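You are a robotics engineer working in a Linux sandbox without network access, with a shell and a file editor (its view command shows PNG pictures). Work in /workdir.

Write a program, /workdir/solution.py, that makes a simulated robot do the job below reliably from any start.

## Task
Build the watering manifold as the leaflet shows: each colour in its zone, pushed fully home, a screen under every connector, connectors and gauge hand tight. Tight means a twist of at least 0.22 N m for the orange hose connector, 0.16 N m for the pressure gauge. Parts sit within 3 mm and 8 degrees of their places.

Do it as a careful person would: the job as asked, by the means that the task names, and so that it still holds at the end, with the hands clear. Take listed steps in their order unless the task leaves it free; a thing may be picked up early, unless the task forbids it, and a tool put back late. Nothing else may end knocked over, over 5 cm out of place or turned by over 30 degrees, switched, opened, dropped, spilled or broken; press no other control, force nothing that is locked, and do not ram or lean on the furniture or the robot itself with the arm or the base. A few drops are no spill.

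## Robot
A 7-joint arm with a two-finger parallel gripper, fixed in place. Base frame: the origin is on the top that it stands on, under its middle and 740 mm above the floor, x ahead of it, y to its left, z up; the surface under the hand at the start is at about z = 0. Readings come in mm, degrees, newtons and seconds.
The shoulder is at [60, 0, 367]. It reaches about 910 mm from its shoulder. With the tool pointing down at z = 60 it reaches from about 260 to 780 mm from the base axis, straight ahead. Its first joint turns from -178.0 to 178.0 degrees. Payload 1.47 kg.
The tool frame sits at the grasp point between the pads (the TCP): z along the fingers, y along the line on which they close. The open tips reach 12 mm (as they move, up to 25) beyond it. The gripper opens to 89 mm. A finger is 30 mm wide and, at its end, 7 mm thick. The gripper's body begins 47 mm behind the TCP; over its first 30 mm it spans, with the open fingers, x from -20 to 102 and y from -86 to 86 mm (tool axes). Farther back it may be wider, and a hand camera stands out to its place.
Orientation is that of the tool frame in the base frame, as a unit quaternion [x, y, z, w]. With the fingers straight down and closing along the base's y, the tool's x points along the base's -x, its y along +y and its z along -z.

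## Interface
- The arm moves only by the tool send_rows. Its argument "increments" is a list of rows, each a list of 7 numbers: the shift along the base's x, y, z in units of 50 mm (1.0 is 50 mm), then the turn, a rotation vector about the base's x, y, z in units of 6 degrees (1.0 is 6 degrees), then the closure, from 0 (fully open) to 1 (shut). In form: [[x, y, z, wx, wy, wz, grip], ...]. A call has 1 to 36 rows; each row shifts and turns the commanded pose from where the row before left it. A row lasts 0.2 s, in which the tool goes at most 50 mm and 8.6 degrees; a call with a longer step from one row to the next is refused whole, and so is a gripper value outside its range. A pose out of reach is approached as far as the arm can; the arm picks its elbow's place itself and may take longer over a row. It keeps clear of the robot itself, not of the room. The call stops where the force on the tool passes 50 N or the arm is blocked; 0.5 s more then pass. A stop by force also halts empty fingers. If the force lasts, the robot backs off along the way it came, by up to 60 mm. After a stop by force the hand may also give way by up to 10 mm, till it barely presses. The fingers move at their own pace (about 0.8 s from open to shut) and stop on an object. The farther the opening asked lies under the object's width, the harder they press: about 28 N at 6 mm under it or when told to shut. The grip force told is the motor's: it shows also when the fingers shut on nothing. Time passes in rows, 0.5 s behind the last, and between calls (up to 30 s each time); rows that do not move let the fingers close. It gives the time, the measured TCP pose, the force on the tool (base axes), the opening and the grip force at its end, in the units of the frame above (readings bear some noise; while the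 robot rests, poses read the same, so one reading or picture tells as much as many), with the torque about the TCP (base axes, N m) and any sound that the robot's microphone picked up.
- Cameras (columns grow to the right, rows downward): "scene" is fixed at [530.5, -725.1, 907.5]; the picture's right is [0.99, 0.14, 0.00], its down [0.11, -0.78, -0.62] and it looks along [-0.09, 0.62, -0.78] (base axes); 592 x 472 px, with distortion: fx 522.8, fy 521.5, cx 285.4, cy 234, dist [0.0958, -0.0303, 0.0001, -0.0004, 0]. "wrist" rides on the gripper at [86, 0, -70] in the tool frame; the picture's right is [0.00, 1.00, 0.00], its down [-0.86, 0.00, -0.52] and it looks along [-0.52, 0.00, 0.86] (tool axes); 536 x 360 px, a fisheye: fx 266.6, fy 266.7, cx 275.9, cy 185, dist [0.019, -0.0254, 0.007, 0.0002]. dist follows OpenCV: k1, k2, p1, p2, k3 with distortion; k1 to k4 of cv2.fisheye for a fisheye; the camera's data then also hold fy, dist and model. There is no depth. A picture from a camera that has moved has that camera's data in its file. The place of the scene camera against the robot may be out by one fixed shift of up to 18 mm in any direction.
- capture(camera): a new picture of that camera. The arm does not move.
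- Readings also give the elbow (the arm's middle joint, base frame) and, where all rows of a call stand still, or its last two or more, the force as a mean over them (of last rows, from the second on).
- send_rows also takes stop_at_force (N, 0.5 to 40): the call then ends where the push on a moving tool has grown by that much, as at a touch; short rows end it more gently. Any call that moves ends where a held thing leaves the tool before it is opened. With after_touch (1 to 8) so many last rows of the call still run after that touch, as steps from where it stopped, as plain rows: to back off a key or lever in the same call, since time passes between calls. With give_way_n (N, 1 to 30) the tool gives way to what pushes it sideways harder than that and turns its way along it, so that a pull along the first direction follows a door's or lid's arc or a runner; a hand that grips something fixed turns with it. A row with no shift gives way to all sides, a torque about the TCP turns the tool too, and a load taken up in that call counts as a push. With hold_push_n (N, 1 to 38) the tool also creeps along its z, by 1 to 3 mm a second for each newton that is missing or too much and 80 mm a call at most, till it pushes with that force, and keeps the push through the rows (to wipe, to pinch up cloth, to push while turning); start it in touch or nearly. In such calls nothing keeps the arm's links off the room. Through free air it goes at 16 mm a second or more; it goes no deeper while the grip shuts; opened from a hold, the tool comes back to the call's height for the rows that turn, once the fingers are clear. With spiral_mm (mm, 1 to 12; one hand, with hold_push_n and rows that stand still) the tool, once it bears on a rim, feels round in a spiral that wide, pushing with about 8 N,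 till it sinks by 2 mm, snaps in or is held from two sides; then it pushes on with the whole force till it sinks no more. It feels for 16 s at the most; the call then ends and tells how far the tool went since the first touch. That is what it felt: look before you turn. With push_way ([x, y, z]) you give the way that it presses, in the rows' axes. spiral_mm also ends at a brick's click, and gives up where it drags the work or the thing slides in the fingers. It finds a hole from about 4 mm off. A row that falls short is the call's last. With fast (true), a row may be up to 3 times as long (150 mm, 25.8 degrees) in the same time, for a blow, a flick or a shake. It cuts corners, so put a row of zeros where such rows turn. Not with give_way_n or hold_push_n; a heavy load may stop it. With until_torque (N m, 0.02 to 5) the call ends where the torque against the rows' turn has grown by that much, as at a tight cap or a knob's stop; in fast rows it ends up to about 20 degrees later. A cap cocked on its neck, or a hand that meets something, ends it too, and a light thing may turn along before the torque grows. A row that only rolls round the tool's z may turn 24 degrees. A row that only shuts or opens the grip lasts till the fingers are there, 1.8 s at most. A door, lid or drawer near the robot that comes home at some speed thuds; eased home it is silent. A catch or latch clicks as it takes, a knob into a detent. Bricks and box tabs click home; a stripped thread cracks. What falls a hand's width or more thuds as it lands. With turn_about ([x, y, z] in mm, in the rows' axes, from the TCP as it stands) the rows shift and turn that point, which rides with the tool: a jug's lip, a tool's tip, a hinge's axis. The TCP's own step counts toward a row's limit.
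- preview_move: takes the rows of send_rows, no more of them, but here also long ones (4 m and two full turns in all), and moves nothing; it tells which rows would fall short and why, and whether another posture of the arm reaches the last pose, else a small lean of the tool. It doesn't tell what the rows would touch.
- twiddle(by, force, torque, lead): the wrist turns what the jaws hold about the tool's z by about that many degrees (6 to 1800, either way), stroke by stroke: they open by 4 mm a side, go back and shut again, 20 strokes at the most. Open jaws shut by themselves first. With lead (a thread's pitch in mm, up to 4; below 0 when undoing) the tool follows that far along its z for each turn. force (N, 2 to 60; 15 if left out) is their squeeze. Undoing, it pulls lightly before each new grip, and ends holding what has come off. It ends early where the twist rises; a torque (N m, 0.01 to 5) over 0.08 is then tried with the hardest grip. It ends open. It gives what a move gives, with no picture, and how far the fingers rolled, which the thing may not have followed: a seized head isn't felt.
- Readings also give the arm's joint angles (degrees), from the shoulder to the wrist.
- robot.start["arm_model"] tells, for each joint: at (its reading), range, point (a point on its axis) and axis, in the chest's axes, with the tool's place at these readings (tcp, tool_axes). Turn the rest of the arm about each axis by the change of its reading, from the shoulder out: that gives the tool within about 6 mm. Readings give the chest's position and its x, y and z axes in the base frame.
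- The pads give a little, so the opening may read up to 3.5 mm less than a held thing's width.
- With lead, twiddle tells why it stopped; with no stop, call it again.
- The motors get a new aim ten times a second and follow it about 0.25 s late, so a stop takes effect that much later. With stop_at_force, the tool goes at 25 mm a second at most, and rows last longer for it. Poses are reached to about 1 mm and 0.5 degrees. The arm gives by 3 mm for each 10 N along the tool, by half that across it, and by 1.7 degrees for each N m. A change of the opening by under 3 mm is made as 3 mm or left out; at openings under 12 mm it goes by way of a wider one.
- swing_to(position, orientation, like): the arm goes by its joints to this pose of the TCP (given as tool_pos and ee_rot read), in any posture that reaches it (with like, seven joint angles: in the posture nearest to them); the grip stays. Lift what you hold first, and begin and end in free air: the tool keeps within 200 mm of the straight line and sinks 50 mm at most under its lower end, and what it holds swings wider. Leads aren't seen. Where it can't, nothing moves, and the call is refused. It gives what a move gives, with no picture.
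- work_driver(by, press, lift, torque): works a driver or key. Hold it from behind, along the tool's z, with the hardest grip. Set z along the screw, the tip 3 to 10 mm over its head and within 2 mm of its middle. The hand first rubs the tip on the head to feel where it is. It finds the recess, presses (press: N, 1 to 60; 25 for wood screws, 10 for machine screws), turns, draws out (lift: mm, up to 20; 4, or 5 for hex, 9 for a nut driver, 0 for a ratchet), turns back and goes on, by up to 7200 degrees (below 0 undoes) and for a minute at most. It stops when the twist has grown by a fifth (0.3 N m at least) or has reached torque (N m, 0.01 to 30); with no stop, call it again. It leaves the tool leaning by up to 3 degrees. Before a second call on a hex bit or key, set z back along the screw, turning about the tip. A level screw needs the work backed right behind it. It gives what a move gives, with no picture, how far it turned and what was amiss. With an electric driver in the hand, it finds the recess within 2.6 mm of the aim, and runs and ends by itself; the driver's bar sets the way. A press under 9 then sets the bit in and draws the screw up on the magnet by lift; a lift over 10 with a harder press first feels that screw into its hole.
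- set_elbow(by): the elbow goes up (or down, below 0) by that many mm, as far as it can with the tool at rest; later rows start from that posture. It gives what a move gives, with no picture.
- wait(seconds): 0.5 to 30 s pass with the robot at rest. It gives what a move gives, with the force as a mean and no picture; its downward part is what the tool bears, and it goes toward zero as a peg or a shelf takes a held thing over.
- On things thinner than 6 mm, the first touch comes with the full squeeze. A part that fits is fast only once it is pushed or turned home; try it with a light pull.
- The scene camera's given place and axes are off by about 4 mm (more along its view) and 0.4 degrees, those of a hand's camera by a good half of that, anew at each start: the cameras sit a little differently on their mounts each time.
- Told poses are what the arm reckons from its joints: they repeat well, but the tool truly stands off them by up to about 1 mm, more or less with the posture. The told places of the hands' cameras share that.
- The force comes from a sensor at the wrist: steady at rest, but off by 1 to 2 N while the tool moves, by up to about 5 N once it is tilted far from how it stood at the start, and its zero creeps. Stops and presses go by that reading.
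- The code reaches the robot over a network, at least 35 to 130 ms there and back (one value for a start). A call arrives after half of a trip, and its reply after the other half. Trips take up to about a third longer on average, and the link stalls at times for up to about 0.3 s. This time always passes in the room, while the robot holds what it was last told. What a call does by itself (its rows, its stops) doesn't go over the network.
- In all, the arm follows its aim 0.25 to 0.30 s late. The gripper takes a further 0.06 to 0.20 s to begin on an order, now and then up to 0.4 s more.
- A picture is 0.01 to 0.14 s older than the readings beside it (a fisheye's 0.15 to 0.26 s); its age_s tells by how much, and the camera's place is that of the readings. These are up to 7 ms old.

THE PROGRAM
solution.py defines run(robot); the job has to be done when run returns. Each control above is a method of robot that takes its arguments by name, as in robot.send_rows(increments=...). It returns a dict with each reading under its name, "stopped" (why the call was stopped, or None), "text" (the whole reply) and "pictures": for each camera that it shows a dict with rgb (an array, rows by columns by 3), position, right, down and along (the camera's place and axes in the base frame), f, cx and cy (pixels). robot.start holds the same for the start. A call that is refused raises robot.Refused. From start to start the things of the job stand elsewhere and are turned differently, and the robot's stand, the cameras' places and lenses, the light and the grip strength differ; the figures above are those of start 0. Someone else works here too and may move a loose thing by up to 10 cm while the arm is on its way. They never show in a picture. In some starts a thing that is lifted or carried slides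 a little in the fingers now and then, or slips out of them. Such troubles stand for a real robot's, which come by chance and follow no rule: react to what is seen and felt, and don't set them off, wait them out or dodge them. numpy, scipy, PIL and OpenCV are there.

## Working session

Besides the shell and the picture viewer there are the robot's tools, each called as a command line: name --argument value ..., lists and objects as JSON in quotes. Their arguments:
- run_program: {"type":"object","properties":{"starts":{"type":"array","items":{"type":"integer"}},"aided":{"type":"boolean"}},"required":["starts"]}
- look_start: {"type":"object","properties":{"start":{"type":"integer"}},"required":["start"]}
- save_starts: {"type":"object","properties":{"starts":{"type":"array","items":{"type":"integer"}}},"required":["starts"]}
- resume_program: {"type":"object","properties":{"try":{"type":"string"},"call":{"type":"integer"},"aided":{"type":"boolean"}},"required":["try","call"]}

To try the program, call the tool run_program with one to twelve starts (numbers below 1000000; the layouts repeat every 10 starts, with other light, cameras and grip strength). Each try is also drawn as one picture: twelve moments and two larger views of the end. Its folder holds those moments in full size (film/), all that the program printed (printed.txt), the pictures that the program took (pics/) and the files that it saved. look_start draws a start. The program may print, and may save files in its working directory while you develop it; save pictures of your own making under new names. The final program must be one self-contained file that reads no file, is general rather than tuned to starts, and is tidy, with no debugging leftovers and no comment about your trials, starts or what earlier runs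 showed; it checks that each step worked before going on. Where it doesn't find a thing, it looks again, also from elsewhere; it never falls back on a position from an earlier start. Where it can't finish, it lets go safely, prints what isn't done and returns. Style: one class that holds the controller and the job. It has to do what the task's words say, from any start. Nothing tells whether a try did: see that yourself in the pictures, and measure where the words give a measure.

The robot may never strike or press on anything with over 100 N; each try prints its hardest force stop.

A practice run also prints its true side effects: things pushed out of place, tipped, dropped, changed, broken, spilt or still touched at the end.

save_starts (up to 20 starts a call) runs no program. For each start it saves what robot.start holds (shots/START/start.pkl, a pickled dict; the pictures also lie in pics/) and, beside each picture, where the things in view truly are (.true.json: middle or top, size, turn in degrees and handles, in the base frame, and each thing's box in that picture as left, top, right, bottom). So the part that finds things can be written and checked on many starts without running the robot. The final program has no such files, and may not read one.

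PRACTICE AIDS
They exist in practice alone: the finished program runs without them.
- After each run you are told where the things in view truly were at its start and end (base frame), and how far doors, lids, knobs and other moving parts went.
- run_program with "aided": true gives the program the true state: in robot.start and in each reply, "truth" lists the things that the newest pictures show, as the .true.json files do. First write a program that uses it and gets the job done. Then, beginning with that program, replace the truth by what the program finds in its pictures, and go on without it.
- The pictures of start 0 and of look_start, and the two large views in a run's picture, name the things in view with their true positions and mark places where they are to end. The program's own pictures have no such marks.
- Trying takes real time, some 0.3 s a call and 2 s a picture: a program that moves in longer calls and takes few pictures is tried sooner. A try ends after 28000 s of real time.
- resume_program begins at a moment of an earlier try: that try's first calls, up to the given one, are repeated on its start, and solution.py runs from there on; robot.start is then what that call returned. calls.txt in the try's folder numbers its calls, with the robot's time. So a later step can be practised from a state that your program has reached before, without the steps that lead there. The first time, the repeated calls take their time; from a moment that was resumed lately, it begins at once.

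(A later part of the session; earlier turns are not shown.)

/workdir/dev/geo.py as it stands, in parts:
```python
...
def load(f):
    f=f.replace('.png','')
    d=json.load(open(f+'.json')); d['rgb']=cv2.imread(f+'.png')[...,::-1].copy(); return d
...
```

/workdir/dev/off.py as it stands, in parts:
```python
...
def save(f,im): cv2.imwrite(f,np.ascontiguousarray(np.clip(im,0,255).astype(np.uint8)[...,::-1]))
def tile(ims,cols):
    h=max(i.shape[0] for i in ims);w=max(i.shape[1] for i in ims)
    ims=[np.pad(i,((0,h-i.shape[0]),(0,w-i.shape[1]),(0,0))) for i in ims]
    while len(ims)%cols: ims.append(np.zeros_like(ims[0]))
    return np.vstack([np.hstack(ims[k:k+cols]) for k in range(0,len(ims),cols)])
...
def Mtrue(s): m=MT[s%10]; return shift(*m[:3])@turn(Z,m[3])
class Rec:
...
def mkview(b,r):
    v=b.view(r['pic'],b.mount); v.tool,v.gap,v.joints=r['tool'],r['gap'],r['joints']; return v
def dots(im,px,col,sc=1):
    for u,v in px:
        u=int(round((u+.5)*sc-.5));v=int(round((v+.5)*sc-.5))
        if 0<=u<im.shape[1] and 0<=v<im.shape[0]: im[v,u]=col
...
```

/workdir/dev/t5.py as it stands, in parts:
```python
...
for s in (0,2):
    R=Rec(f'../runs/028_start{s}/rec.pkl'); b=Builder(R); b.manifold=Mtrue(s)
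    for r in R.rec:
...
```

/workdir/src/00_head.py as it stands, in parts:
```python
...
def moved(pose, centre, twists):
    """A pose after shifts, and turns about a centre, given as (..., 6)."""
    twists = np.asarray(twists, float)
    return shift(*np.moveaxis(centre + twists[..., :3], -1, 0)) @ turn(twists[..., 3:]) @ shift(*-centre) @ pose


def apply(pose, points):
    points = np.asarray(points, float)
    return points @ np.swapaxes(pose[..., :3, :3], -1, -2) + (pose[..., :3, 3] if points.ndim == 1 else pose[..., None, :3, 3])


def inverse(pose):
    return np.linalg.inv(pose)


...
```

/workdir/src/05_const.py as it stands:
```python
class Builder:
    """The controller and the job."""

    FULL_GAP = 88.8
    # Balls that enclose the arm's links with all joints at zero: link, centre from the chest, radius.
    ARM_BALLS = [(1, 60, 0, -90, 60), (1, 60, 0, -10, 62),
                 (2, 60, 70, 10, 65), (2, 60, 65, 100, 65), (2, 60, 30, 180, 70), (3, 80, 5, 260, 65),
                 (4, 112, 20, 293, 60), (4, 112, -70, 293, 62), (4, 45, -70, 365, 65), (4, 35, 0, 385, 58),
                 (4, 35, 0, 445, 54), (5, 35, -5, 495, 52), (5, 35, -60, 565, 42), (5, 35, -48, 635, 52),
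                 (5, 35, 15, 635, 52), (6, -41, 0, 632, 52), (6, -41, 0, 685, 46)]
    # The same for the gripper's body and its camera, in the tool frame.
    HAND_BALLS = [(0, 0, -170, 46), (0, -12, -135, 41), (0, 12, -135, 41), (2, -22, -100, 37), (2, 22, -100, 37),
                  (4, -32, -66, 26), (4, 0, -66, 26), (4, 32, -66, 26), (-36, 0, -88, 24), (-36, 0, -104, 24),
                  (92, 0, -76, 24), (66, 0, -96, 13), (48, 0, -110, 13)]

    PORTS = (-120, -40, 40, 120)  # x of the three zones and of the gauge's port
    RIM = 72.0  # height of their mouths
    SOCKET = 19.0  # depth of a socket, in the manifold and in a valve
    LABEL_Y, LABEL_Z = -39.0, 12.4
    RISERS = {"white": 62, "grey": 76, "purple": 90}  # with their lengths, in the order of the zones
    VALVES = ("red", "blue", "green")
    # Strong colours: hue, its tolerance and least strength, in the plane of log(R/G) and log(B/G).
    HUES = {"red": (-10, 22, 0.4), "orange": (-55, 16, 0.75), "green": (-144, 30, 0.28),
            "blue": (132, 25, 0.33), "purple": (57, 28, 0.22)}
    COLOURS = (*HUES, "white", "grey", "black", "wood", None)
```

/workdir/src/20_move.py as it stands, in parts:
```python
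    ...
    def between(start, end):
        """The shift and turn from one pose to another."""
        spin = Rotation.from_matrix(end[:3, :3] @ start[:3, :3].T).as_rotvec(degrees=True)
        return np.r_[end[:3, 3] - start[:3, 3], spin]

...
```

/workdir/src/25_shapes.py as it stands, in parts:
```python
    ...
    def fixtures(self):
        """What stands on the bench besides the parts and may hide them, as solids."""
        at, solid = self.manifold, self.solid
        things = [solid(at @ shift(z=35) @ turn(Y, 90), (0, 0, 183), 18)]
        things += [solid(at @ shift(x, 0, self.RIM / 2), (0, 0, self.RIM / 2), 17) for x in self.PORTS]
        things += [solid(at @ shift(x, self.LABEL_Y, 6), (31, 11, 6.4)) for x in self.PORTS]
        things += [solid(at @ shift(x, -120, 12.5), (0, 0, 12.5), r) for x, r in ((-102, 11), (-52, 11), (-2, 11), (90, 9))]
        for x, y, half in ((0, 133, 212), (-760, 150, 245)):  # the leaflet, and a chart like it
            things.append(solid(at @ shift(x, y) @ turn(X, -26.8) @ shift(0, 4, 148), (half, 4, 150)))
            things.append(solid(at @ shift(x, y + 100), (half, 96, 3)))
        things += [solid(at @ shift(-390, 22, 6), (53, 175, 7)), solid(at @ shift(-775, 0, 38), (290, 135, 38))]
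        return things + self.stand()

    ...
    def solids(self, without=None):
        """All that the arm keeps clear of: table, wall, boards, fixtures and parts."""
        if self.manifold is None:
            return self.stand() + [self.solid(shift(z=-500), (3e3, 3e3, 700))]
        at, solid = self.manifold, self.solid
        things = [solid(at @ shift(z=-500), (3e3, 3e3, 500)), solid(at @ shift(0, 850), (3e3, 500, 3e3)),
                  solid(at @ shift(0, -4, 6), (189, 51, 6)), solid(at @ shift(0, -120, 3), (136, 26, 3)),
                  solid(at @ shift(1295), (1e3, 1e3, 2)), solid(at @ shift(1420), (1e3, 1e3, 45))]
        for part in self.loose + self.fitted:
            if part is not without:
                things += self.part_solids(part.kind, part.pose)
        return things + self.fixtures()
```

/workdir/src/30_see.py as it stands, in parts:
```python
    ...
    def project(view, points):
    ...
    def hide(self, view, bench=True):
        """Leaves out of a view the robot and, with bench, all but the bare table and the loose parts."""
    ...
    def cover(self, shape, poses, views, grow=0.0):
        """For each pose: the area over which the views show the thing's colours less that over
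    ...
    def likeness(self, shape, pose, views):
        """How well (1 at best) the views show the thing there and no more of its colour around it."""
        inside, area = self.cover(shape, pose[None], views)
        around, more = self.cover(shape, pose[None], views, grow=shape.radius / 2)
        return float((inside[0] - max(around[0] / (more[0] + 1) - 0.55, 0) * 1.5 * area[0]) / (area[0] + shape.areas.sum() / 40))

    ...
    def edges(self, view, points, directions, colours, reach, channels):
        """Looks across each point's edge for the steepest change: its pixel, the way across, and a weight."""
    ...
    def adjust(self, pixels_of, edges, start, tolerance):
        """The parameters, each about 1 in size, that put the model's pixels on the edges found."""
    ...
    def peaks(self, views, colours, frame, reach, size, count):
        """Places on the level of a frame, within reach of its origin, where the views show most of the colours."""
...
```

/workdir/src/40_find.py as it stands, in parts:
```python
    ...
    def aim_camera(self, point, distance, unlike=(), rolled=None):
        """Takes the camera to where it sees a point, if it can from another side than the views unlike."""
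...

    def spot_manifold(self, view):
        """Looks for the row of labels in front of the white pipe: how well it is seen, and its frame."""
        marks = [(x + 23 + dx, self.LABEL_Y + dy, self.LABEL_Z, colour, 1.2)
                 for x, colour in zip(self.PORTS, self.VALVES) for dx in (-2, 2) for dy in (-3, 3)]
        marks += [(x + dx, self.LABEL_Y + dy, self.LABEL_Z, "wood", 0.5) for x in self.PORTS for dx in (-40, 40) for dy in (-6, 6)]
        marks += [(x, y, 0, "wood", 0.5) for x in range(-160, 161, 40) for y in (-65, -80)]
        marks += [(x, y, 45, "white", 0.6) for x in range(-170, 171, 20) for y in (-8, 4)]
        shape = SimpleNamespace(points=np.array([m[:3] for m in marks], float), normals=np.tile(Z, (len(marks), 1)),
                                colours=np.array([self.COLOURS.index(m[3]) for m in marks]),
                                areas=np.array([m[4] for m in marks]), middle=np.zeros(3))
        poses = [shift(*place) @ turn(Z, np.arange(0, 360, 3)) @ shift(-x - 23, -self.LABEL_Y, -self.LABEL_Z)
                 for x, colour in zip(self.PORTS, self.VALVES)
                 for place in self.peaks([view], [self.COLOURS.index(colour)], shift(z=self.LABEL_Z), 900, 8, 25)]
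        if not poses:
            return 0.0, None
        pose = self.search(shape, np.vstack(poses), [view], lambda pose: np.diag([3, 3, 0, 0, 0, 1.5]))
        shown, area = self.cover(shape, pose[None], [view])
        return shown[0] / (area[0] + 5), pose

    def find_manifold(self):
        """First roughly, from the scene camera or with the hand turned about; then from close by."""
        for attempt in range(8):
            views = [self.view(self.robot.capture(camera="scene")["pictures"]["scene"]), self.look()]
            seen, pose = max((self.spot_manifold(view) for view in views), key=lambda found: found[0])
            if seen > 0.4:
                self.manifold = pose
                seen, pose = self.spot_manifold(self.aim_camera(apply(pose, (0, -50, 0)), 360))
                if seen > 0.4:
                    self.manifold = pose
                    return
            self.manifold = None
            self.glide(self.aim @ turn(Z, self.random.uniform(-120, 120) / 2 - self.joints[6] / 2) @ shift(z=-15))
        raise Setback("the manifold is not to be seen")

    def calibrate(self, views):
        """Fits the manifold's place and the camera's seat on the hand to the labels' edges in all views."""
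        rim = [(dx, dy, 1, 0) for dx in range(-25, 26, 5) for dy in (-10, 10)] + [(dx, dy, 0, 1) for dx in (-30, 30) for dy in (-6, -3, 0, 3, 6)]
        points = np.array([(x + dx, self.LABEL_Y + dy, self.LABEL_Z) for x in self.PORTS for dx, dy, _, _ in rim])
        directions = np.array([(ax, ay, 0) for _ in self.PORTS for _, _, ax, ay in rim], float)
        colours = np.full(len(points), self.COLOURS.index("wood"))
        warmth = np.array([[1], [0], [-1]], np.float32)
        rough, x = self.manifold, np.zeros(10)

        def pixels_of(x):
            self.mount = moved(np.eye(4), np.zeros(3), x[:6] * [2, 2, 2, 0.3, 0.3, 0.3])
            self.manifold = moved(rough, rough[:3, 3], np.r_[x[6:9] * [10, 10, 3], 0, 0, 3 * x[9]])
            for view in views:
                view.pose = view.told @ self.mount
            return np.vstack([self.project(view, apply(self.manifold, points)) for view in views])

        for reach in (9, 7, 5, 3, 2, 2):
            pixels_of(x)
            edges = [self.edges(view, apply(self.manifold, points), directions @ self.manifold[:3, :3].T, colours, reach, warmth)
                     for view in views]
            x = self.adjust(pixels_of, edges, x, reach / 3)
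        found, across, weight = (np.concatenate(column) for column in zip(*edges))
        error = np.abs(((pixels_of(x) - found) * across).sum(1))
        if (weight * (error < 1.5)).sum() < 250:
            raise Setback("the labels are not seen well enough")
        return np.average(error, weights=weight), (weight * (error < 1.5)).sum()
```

View /workdir/v/a.png

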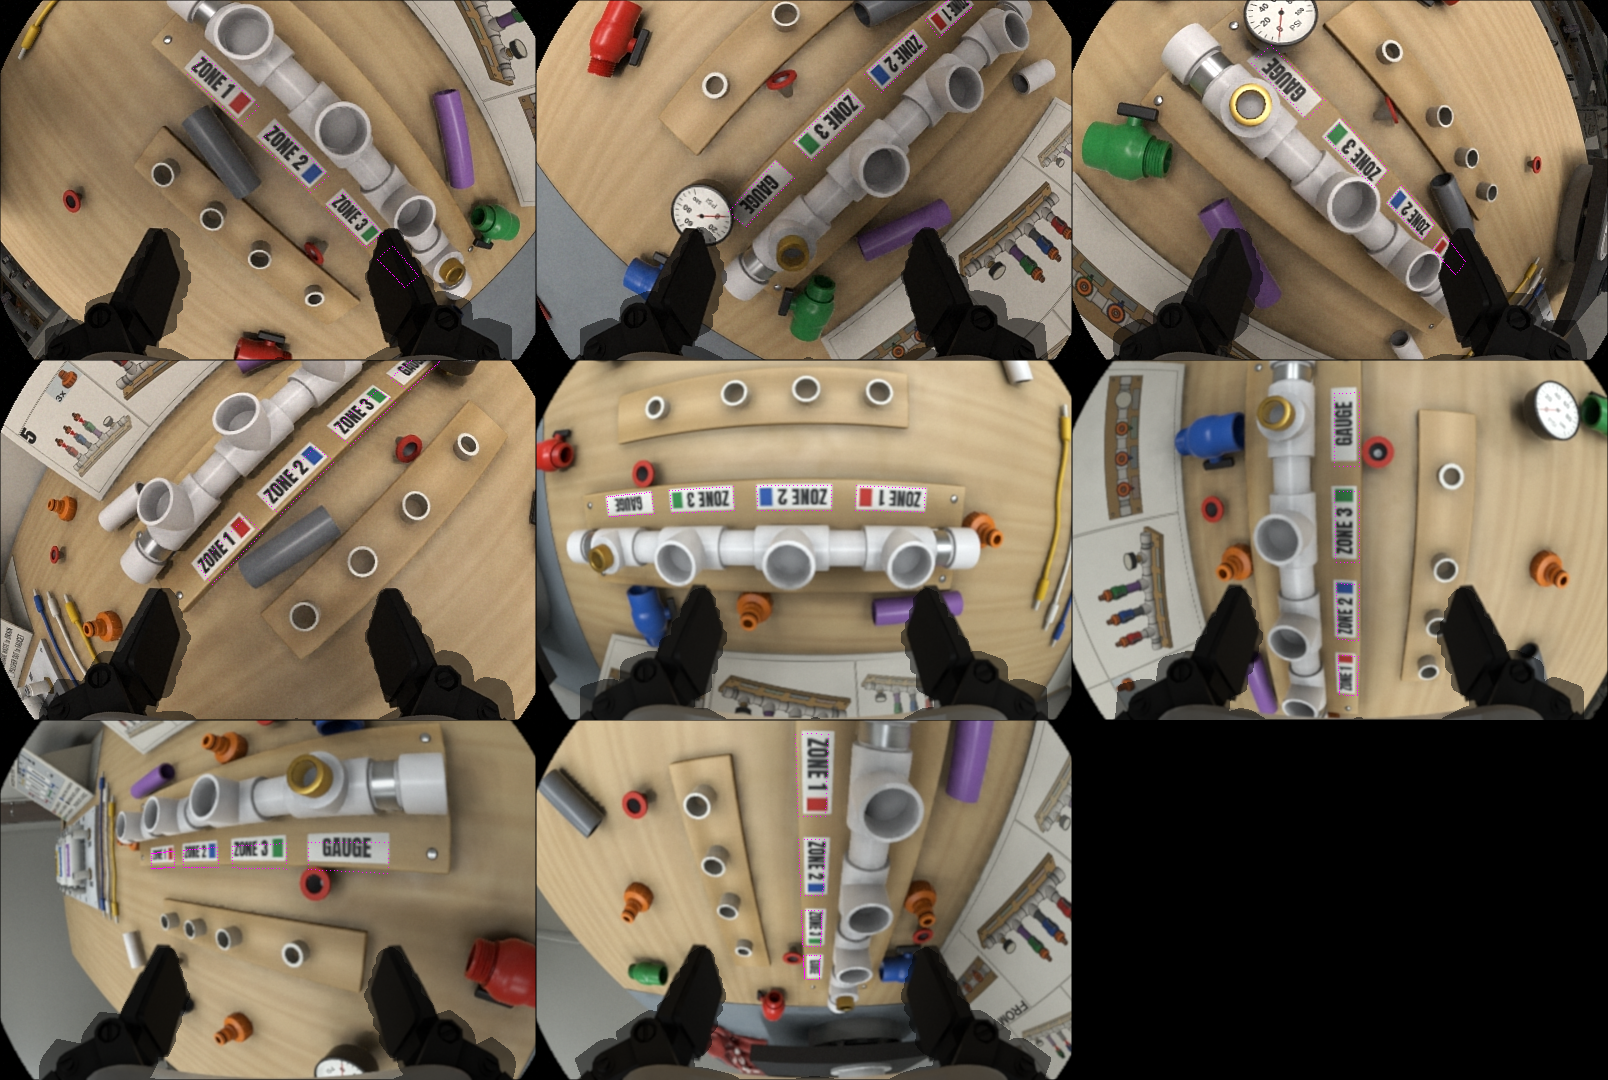

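```bash
cd /workdir/dev && cat > t6.py <<'EOF'
from off import *
# joint fit of label size/height, per start
for s in range(10):
    R=Rec(f'../runs/028_start{s}/rec.pkl'); b=Builder(R); b.manifold=rough=Mtrue(s)
    views=[b.hide(mkview(b,r),bench=False) for r in R.rec[1:]]
    rim=[(dx/30,dy,1,0) for dx in range(-25,14,4) for dy in (-1,1)]+[(dx,dy/10,0,1) for dx in (-1,1) for dy in (-6,-3,0,3,6)]
    base=np.array([(x,dx,dy,ax,ay) for x in b.PORTS for dx,dy,ax,ay in rim if not (dx==1 and x<100)],float)
    dirs=np.c_[base[:,3:5],0*base[:,0]]; col=np.full(len(base),b.COLOURS.index('wood'))
    warmth=np.array([[1],[0],[-1]],np.float32); x=np.zeros(12); st={}
    def pix(x):
        b.mount=moved(np.eye(4),np.zeros(3),x[:6]*[2,2,2,.3,.3,.3])
        b.manifold=moved(rough,rough[:3,3],np.r_[x[6:9]*[10,10,10],0,0,3*x[9]])
        st['p']=apply(b.manifold,np.c_[base[:,0]+base[:,1]*(30+5*x[10]),-39+base[:,2]*(10+5*x[11]),12.4+0*base[:,0]])
        for v in views: v.pose=v.told@b.mount
        return np.vstack([b.project(v,st['p']) for v in views])
    for reach in (6,5,4,3,2,2,1.5):
        pix(x); E=[b.edges(v,st['p'],dirs@b.manifold[:3,:3].T,col,reach,warmth) for v in views]
        x=b.adjust(pix,E,x,reach/3)
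    f,a,w=(np.concatenate(c) for c in zip(*E)); e=np.abs(((pix(x)-f)*a).sum(1))
    print(s,'M',b.between(rough,b.manifold)[[0,1,2,5]],'inM',apply(inverse(rough),b.manifold[:3,3]),'half',30+5*x[10:11],10+5*x[11:],'mount',b.between(np.eye(4),b.mount),'%.2f %d'%(np.average(e,weights=w),(w*(e<1.5)).sum()))
EOF
python3 t6.py
```

```text
0 M [ 0.58  2.08  2.71 -0.02] inM [-1.07  1.88  2.71] half [30.06] [9.96] mount [ 2.82  1.98  2.62 -0.04 -0.05 -0.12] 0.19 619
1 M [2.5  3.53 2.89 0.07] inM [-0.73  4.26  2.89] half [30.3] [10.21] mount [ 0.51 -1.09  2.67  0.19  0.1  -0.13] 0.21 539
2 M [-0.64 -2.84  3.22  0.06] inM [0.64 2.84 3.22] half [30.34] [10.29] mount [-0.19  3.36 -0.16 -0.19 -0.14 -0.22] 0.18 682
3 M [2.03 2.09 3.06 0.06] inM [-0.04  2.91  3.06] half [30.17] [10.12] mount [ 0.48 -0.87 -1.07 -0.22 -0.03 -0.17] 0.13 679
4 M [ 3.85 -0.04  2.19 -0.02] inM [0.04 3.85 2.19] half [30.24] [10.07] mount [ 3.32  3.19 -3.76 -0.41  0.05  0.01] 0.19 709
5 M [-0.02 -2.74  2.75 -0.  ] inM [0.02 2.74 2.75] half [30.3] [10.31] mount [ 1.27 -0.8  -7.02 -0.07  0.03  0.02] 0.15 693
6 M [ 1.49 -3.48  2.37 -0.2 ] inM [-1.49  3.48  2.37] half [30.4] [10.06] mount [ 1.34  0.63  0.21 -0.04 -0.09 -0.17] 0.22 757
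7 M [-0.   -2.7   2.87 -0.06] inM [0.   2.7  2.87] half [30.48] [10.09] mount [0.04 2.39 0.77 0.06 0.11 0.26] 0.24 649
8 M [ 1.6  -2.32  2.38 -0.09] inM [0.51 2.77 2.38] half [30.34] [10.13] mount [0.86 2.34 0.24 0.14 0.25 0.07] 0.22 635
9 M [-0.06 -2.96  3.13  0.01] inM [0.06 2.96 3.13] half [30.2] [10.06] mount [ 1.04  5.59  1.55 -0.25 -0.08  0.04] 0.19 787
```

```bash
cd /workdir && python3 - <<'EOF'
import re
p='src/05_const.py'; s=open(p).read(); s=s.replace("LABEL_Y, LABEL_Z = -39.0, 12.4","LABEL_Y, LABEL_Z = -36.0, 15.2"); open(p,'w').write(s)
p='src/40_find.py'; s=open(p).read()
s=s.replace('''    def spot_manifold(self, view):
        """Looks for the row of labels in front of the white pipe: how well it is seen, and its frame."""''','''    def spot_manifold(self, views):
        """Looks for the row of labels in front of the white pipe: how well it is seen, and its frame."""''')
s=s.replace("self.peaks([view], [self.COLOURS.index(colour)]","self.peaks(views, [self.COLOURS.index(colour)]")
s=s.replace("np.vstack(poses), [view], lambda","np.vstack(poses), views, lambda").replace("self.cover(shape, pose[None], [view])\n        return shown[0]","self.cover(shape, pose[None], views)\n        return shown[0]")
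s=s.replace("self.spot_manifold(view) for view","self.spot_manifold([view]) for view").replace("self.spot_manifold(self.aim_camera(apply(pose, (0, -50, 0)), 360))","self.spot_manifold([self.aim_camera(apply(pose, (0, -50, 0)), 360)])")
a=s.index("        rim = [(dx, dy, 1, 0)"); b=s.index("        colours = np.full(len(points)")
s=s[:a]+'''        rim = [(x + dx, dy, 1, 0) for x in self.PORTS for dx in range(-25, 14, 4) for dy in (-10.1, 10.1)]
        rim += [(x, dy, 0, 1) for x in (*np.subtract(self.PORTS, 30.2), self.PORTS[3] + 30.2) for dy in range(-6, 7, 2)]
        points = np.array([(x, self.LABEL_Y + dy, self.LABEL_Z) for x, dy, _, _ in rim])
        directions = np.array([(ax, ay, 0) for _, _, ax, ay in rim], float)
'''+s[b:]
s=s.replace("for reach in (9, 7, 5, 3, 2, 2):","for reach in (7, 6, 5, 4, 3, 2, 1.5):")
open(p,'w').write(s)
EOF
cd dev && cat >> off.py <<'EOF'
import os
def calibrated(s,run='028'):
    R=Rec(f'/workdir/runs/{run}_start{s}/rec.pkl'); b=Builder(R)
    views=[b.hide(mkview(b,r),bench=False) for r in R.rec[1:11+1]]
    f=f'/workdir/v/cal{run}_{s}.pkl'
    if os.path.exists(f): b.manifold,b.mount=pickle.load(open(f,'rb'))
    else:
        q,b.manifold=b.spot_manifold(views); r0=b.manifold; res=b.calibrate(views); pickle.dump((b.manifold,b.mount),open(f,'wb'))
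        print(s,'%.2f'%q,'rough',b.between(Mtrue(s),r0)[[0,1,5]],'fine',b.between(Mtrue(s),b.manifold)[[0,1,2,5]],b.between(np.eye(4),b.mount),res)
    for v in views: v.pose=v.told@b.mount
    return R,b,views
EOF
cat > t7.py <<'EOF'
from off import *
for s in range(10): R,b,views=calibrated(s)
ims=[]
for s,ks in ((0,(1,3,4)),(4,(1,2,3))):
  R,b,views=calibrated(s)
  for k in ks:
    v=views[k]; sc=2; im=cv2.resize(v.rgb,None,fx=sc,fy=sc,interpolation=cv2.INTER_CUBIC)
    a=np.radians(np.arange(0,360,9)); ring=np.c_[np.cos(a),np.sin(a),0*a]
    for x in b.PORTS:
        for r in ((13.35,16.7) if x<100 else (7,11)): dots(im,b.project(v,apply(b.manifold,ring*r+[x,0,b.RIM])),(255,0,255),sc)
    for x,r in ((-102,10),(-52,10),(-2,10),(90,9)): dots(im,b.project(v,apply(b.manifold,ring*r+[x,-120,25])),(255,0,255),sc)
    c=b.project(v,apply(b.manifold,(0,-30,40)))*sc; u0=int(np.clip(c[0]-300,0,1072-600)); v0=int(np.clip(c[1]-270,0,720-540))
    ims.append(im[v0:v0+540,u0:u0+600])
save('../v/a.png',tile(ims,3))
EOF
time python3 t7.py
```

```text
0 0.62 rough [-0.65 -1.18 -0.16] fine [-1.44 -0.08 -0.14 -0.02] [ 2.79  2.06  2.54 -0.03 -0.05 -0.12] (np.float64(0.20927983521114174), np.float64(672.1364424793435))
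1 0.76 rough [0.53 2.12 0.46] fine [0.3  1.44 0.12 0.08] [ 0.41 -1.13  2.84  0.17  0.13 -0.13] (np.float64(0.2247675477432836), np.float64(594.1710127345054))
2 0.49 rough [ 0.97  3.21 -1.19] fine [-0.55  0.22  0.47  0.05] [-0.29  3.25 -0.04 -0.21 -0.12 -0.21] (np.float64(0.21162335049907716), np.float64(751.8831902791512))
3 0.78 rough [-1.29 -1.21 -0.08] fine [-0.09 -0.05  0.27  0.07] [ 0.45 -0.81 -1.07 -0.21 -0.02 -0.18] (np.float64(0.1368218652314786), np.float64(748.0054230031458))
4 0.40 rough [1.82 1.99 0.2 ] fine [ 0.84 -0.01 -0.55 -0.02] [ 3.35  3.14 -3.77 -0.42  0.05  0.01] (np.float64(0.19153219261416654), np.float64(776.7593534013902))
5 0.58 rough [1.49 0.66 0.8 ] fine [ 0.05  0.34  0.01 -0.01] [ 1.22 -0.84 -6.92 -0.08  0.04  0.02] (np.float64(0.19293888391852265), np.float64(761.4041372635656))
6 0.76 rough [ 2.56  0.11 -0.38] fine [ 1.65 -0.49 -0.27 -0.19] [ 1.33  0.65  0.04 -0.05 -0.09 -0.17] (np.float64(0.2349432742127135), np.float64(829.2136655573596))
7 0.66 rough [1.28 0.93 0.19] fine [ 0.19  0.3   0.1  -0.06] [-0.01  2.36  0.88  0.06  0.12  0.26] (np.float64(0.2493175882915846), np.float64(716.296696763325))
8 0.66 rough [-0.91 -1.26 -0.29] fine [-0.45 -0.12 -0.38 -0.09] [0.83 2.37 0.26 0.14 0.25 0.07] (np.float64(0.2229485100508593), np.float64(706.2908956246323))
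9 0.33 rough [1.66 3.39 0.24] fine [-0.05  0.03  0.37  0.01] [ 1.02  5.62  1.49 -0.25 -0.08  0.04] (np.float64(0.18461233035297356), np.float64(870.8813172253664))
real	0m22.202s
user	0m30.554s
sys	0m0.851s
```

View /workdir/v/a.png

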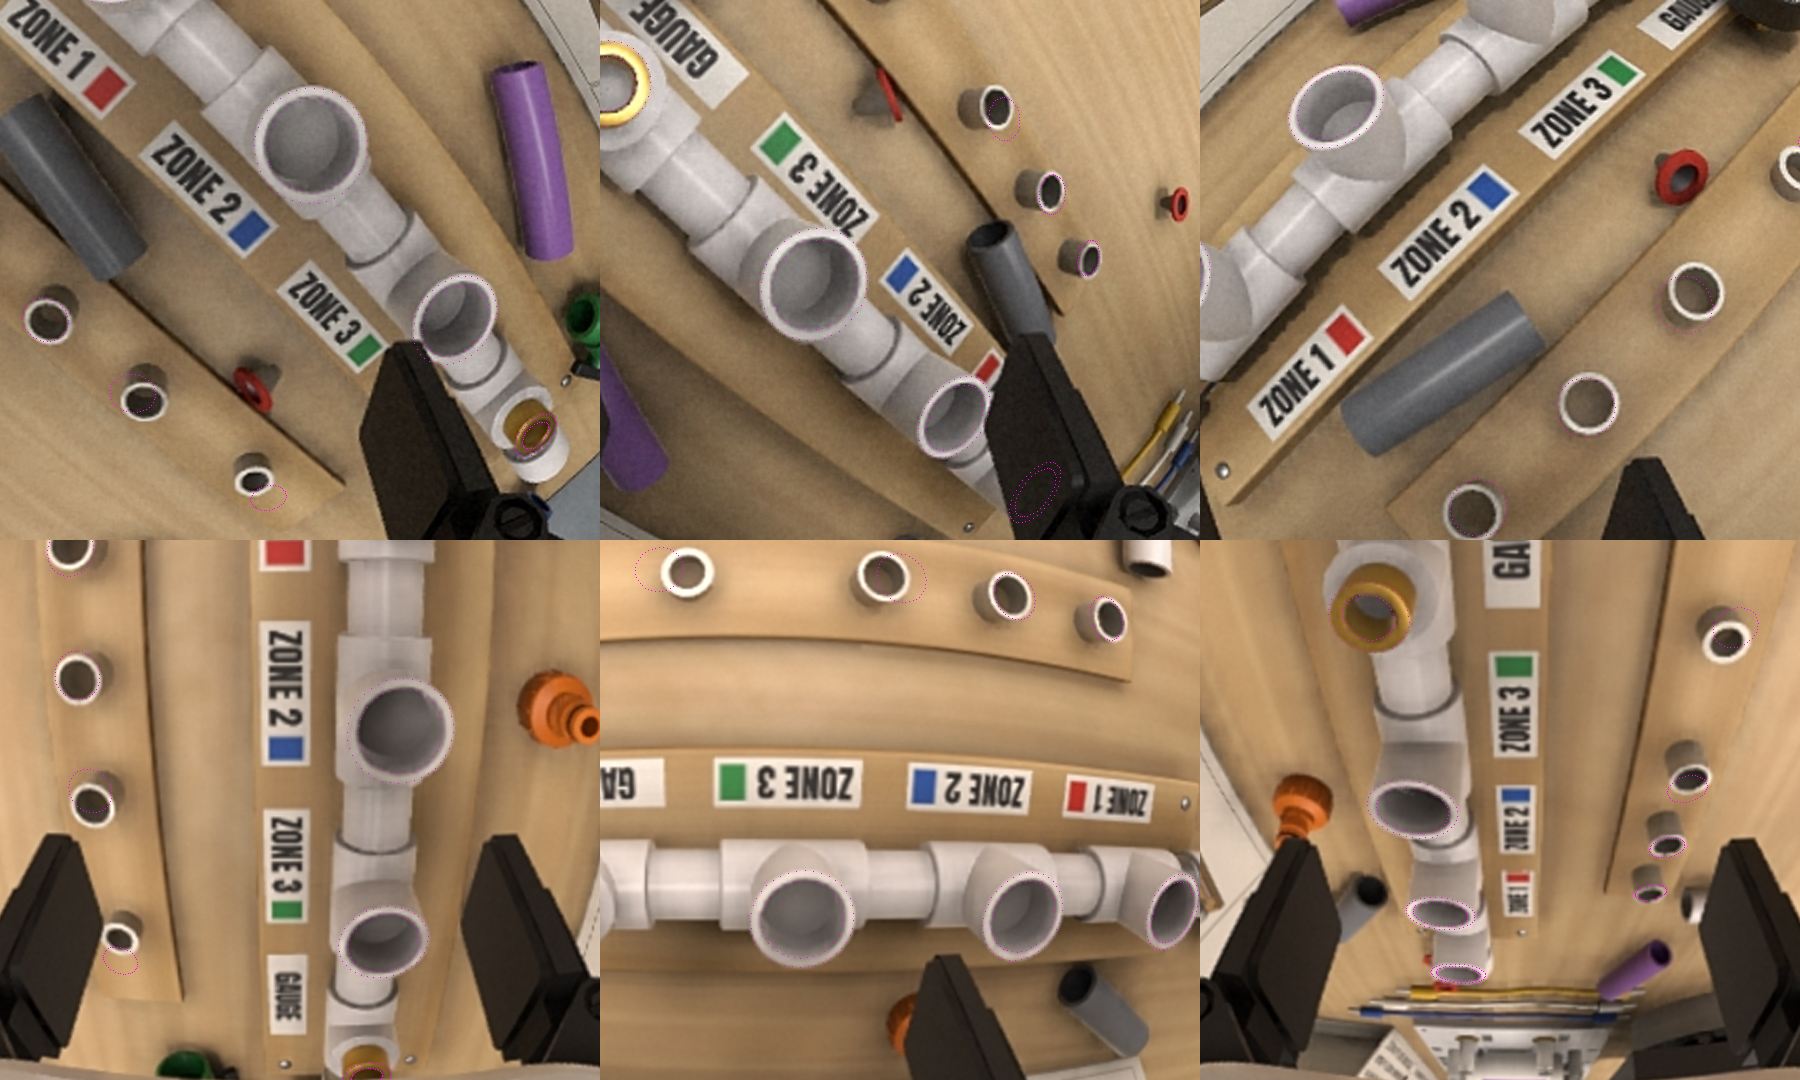

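```bash
cd /workdir && sed -i 's/for x, r in ((-102, 11), (-52, 11), (-2, 11), (90, 9))\]/for x in (-100, -50, 0, 80)]/; s/solid(at @ shift(x, -120, 12.5), (0, 0, 12.5), r)/solid(at @ shift(x, -120, 12.5), (0, 0, 12.5), 10.5)/; s/solid(at @ shift(x, self.LABEL_Y, 6), (31, 11, 6.4))/solid(at @ shift(x, self.LABEL_Y, 14), (31, 11, 1.2))/; s/solid(at @ shift(0, -4, 6), (189, 51, 6))/solid(at @ shift(0, 0, 7.5), (186, 51, 7.5))/' src/25_shapes.py && cd dev && cat > t8.py <<'EOF'
from off import *
PAL=np.array([(255,0,0),(255,140,0),(0,200,0),(0,0,255),(180,0,220),(255,255,255),(130,130,130),(20,20,20),(150,110,60),(0,255,255)],float)
def cls(v):
    c=v.colours.copy(); c[-1]=0.01; k=c.argmax(0); im=PAL[k]; both=(c[5]>0)&(c[6]>0); im[both]=200; im[v.hidden]=im[v.hidden]*0+v.rgb[v.hidden]*.5; return im
ims=[]
for s in (0,2,4,9,7,5):
  R,b,views=calibrated(s); v=views[7 if s!=5 else 10]; b.hide(v); ims+=[v.rgb,cls(v)]
save('../v/a.png',tile(ims,4))
EOF
python3 t8.py
```

```text
(no output)
```

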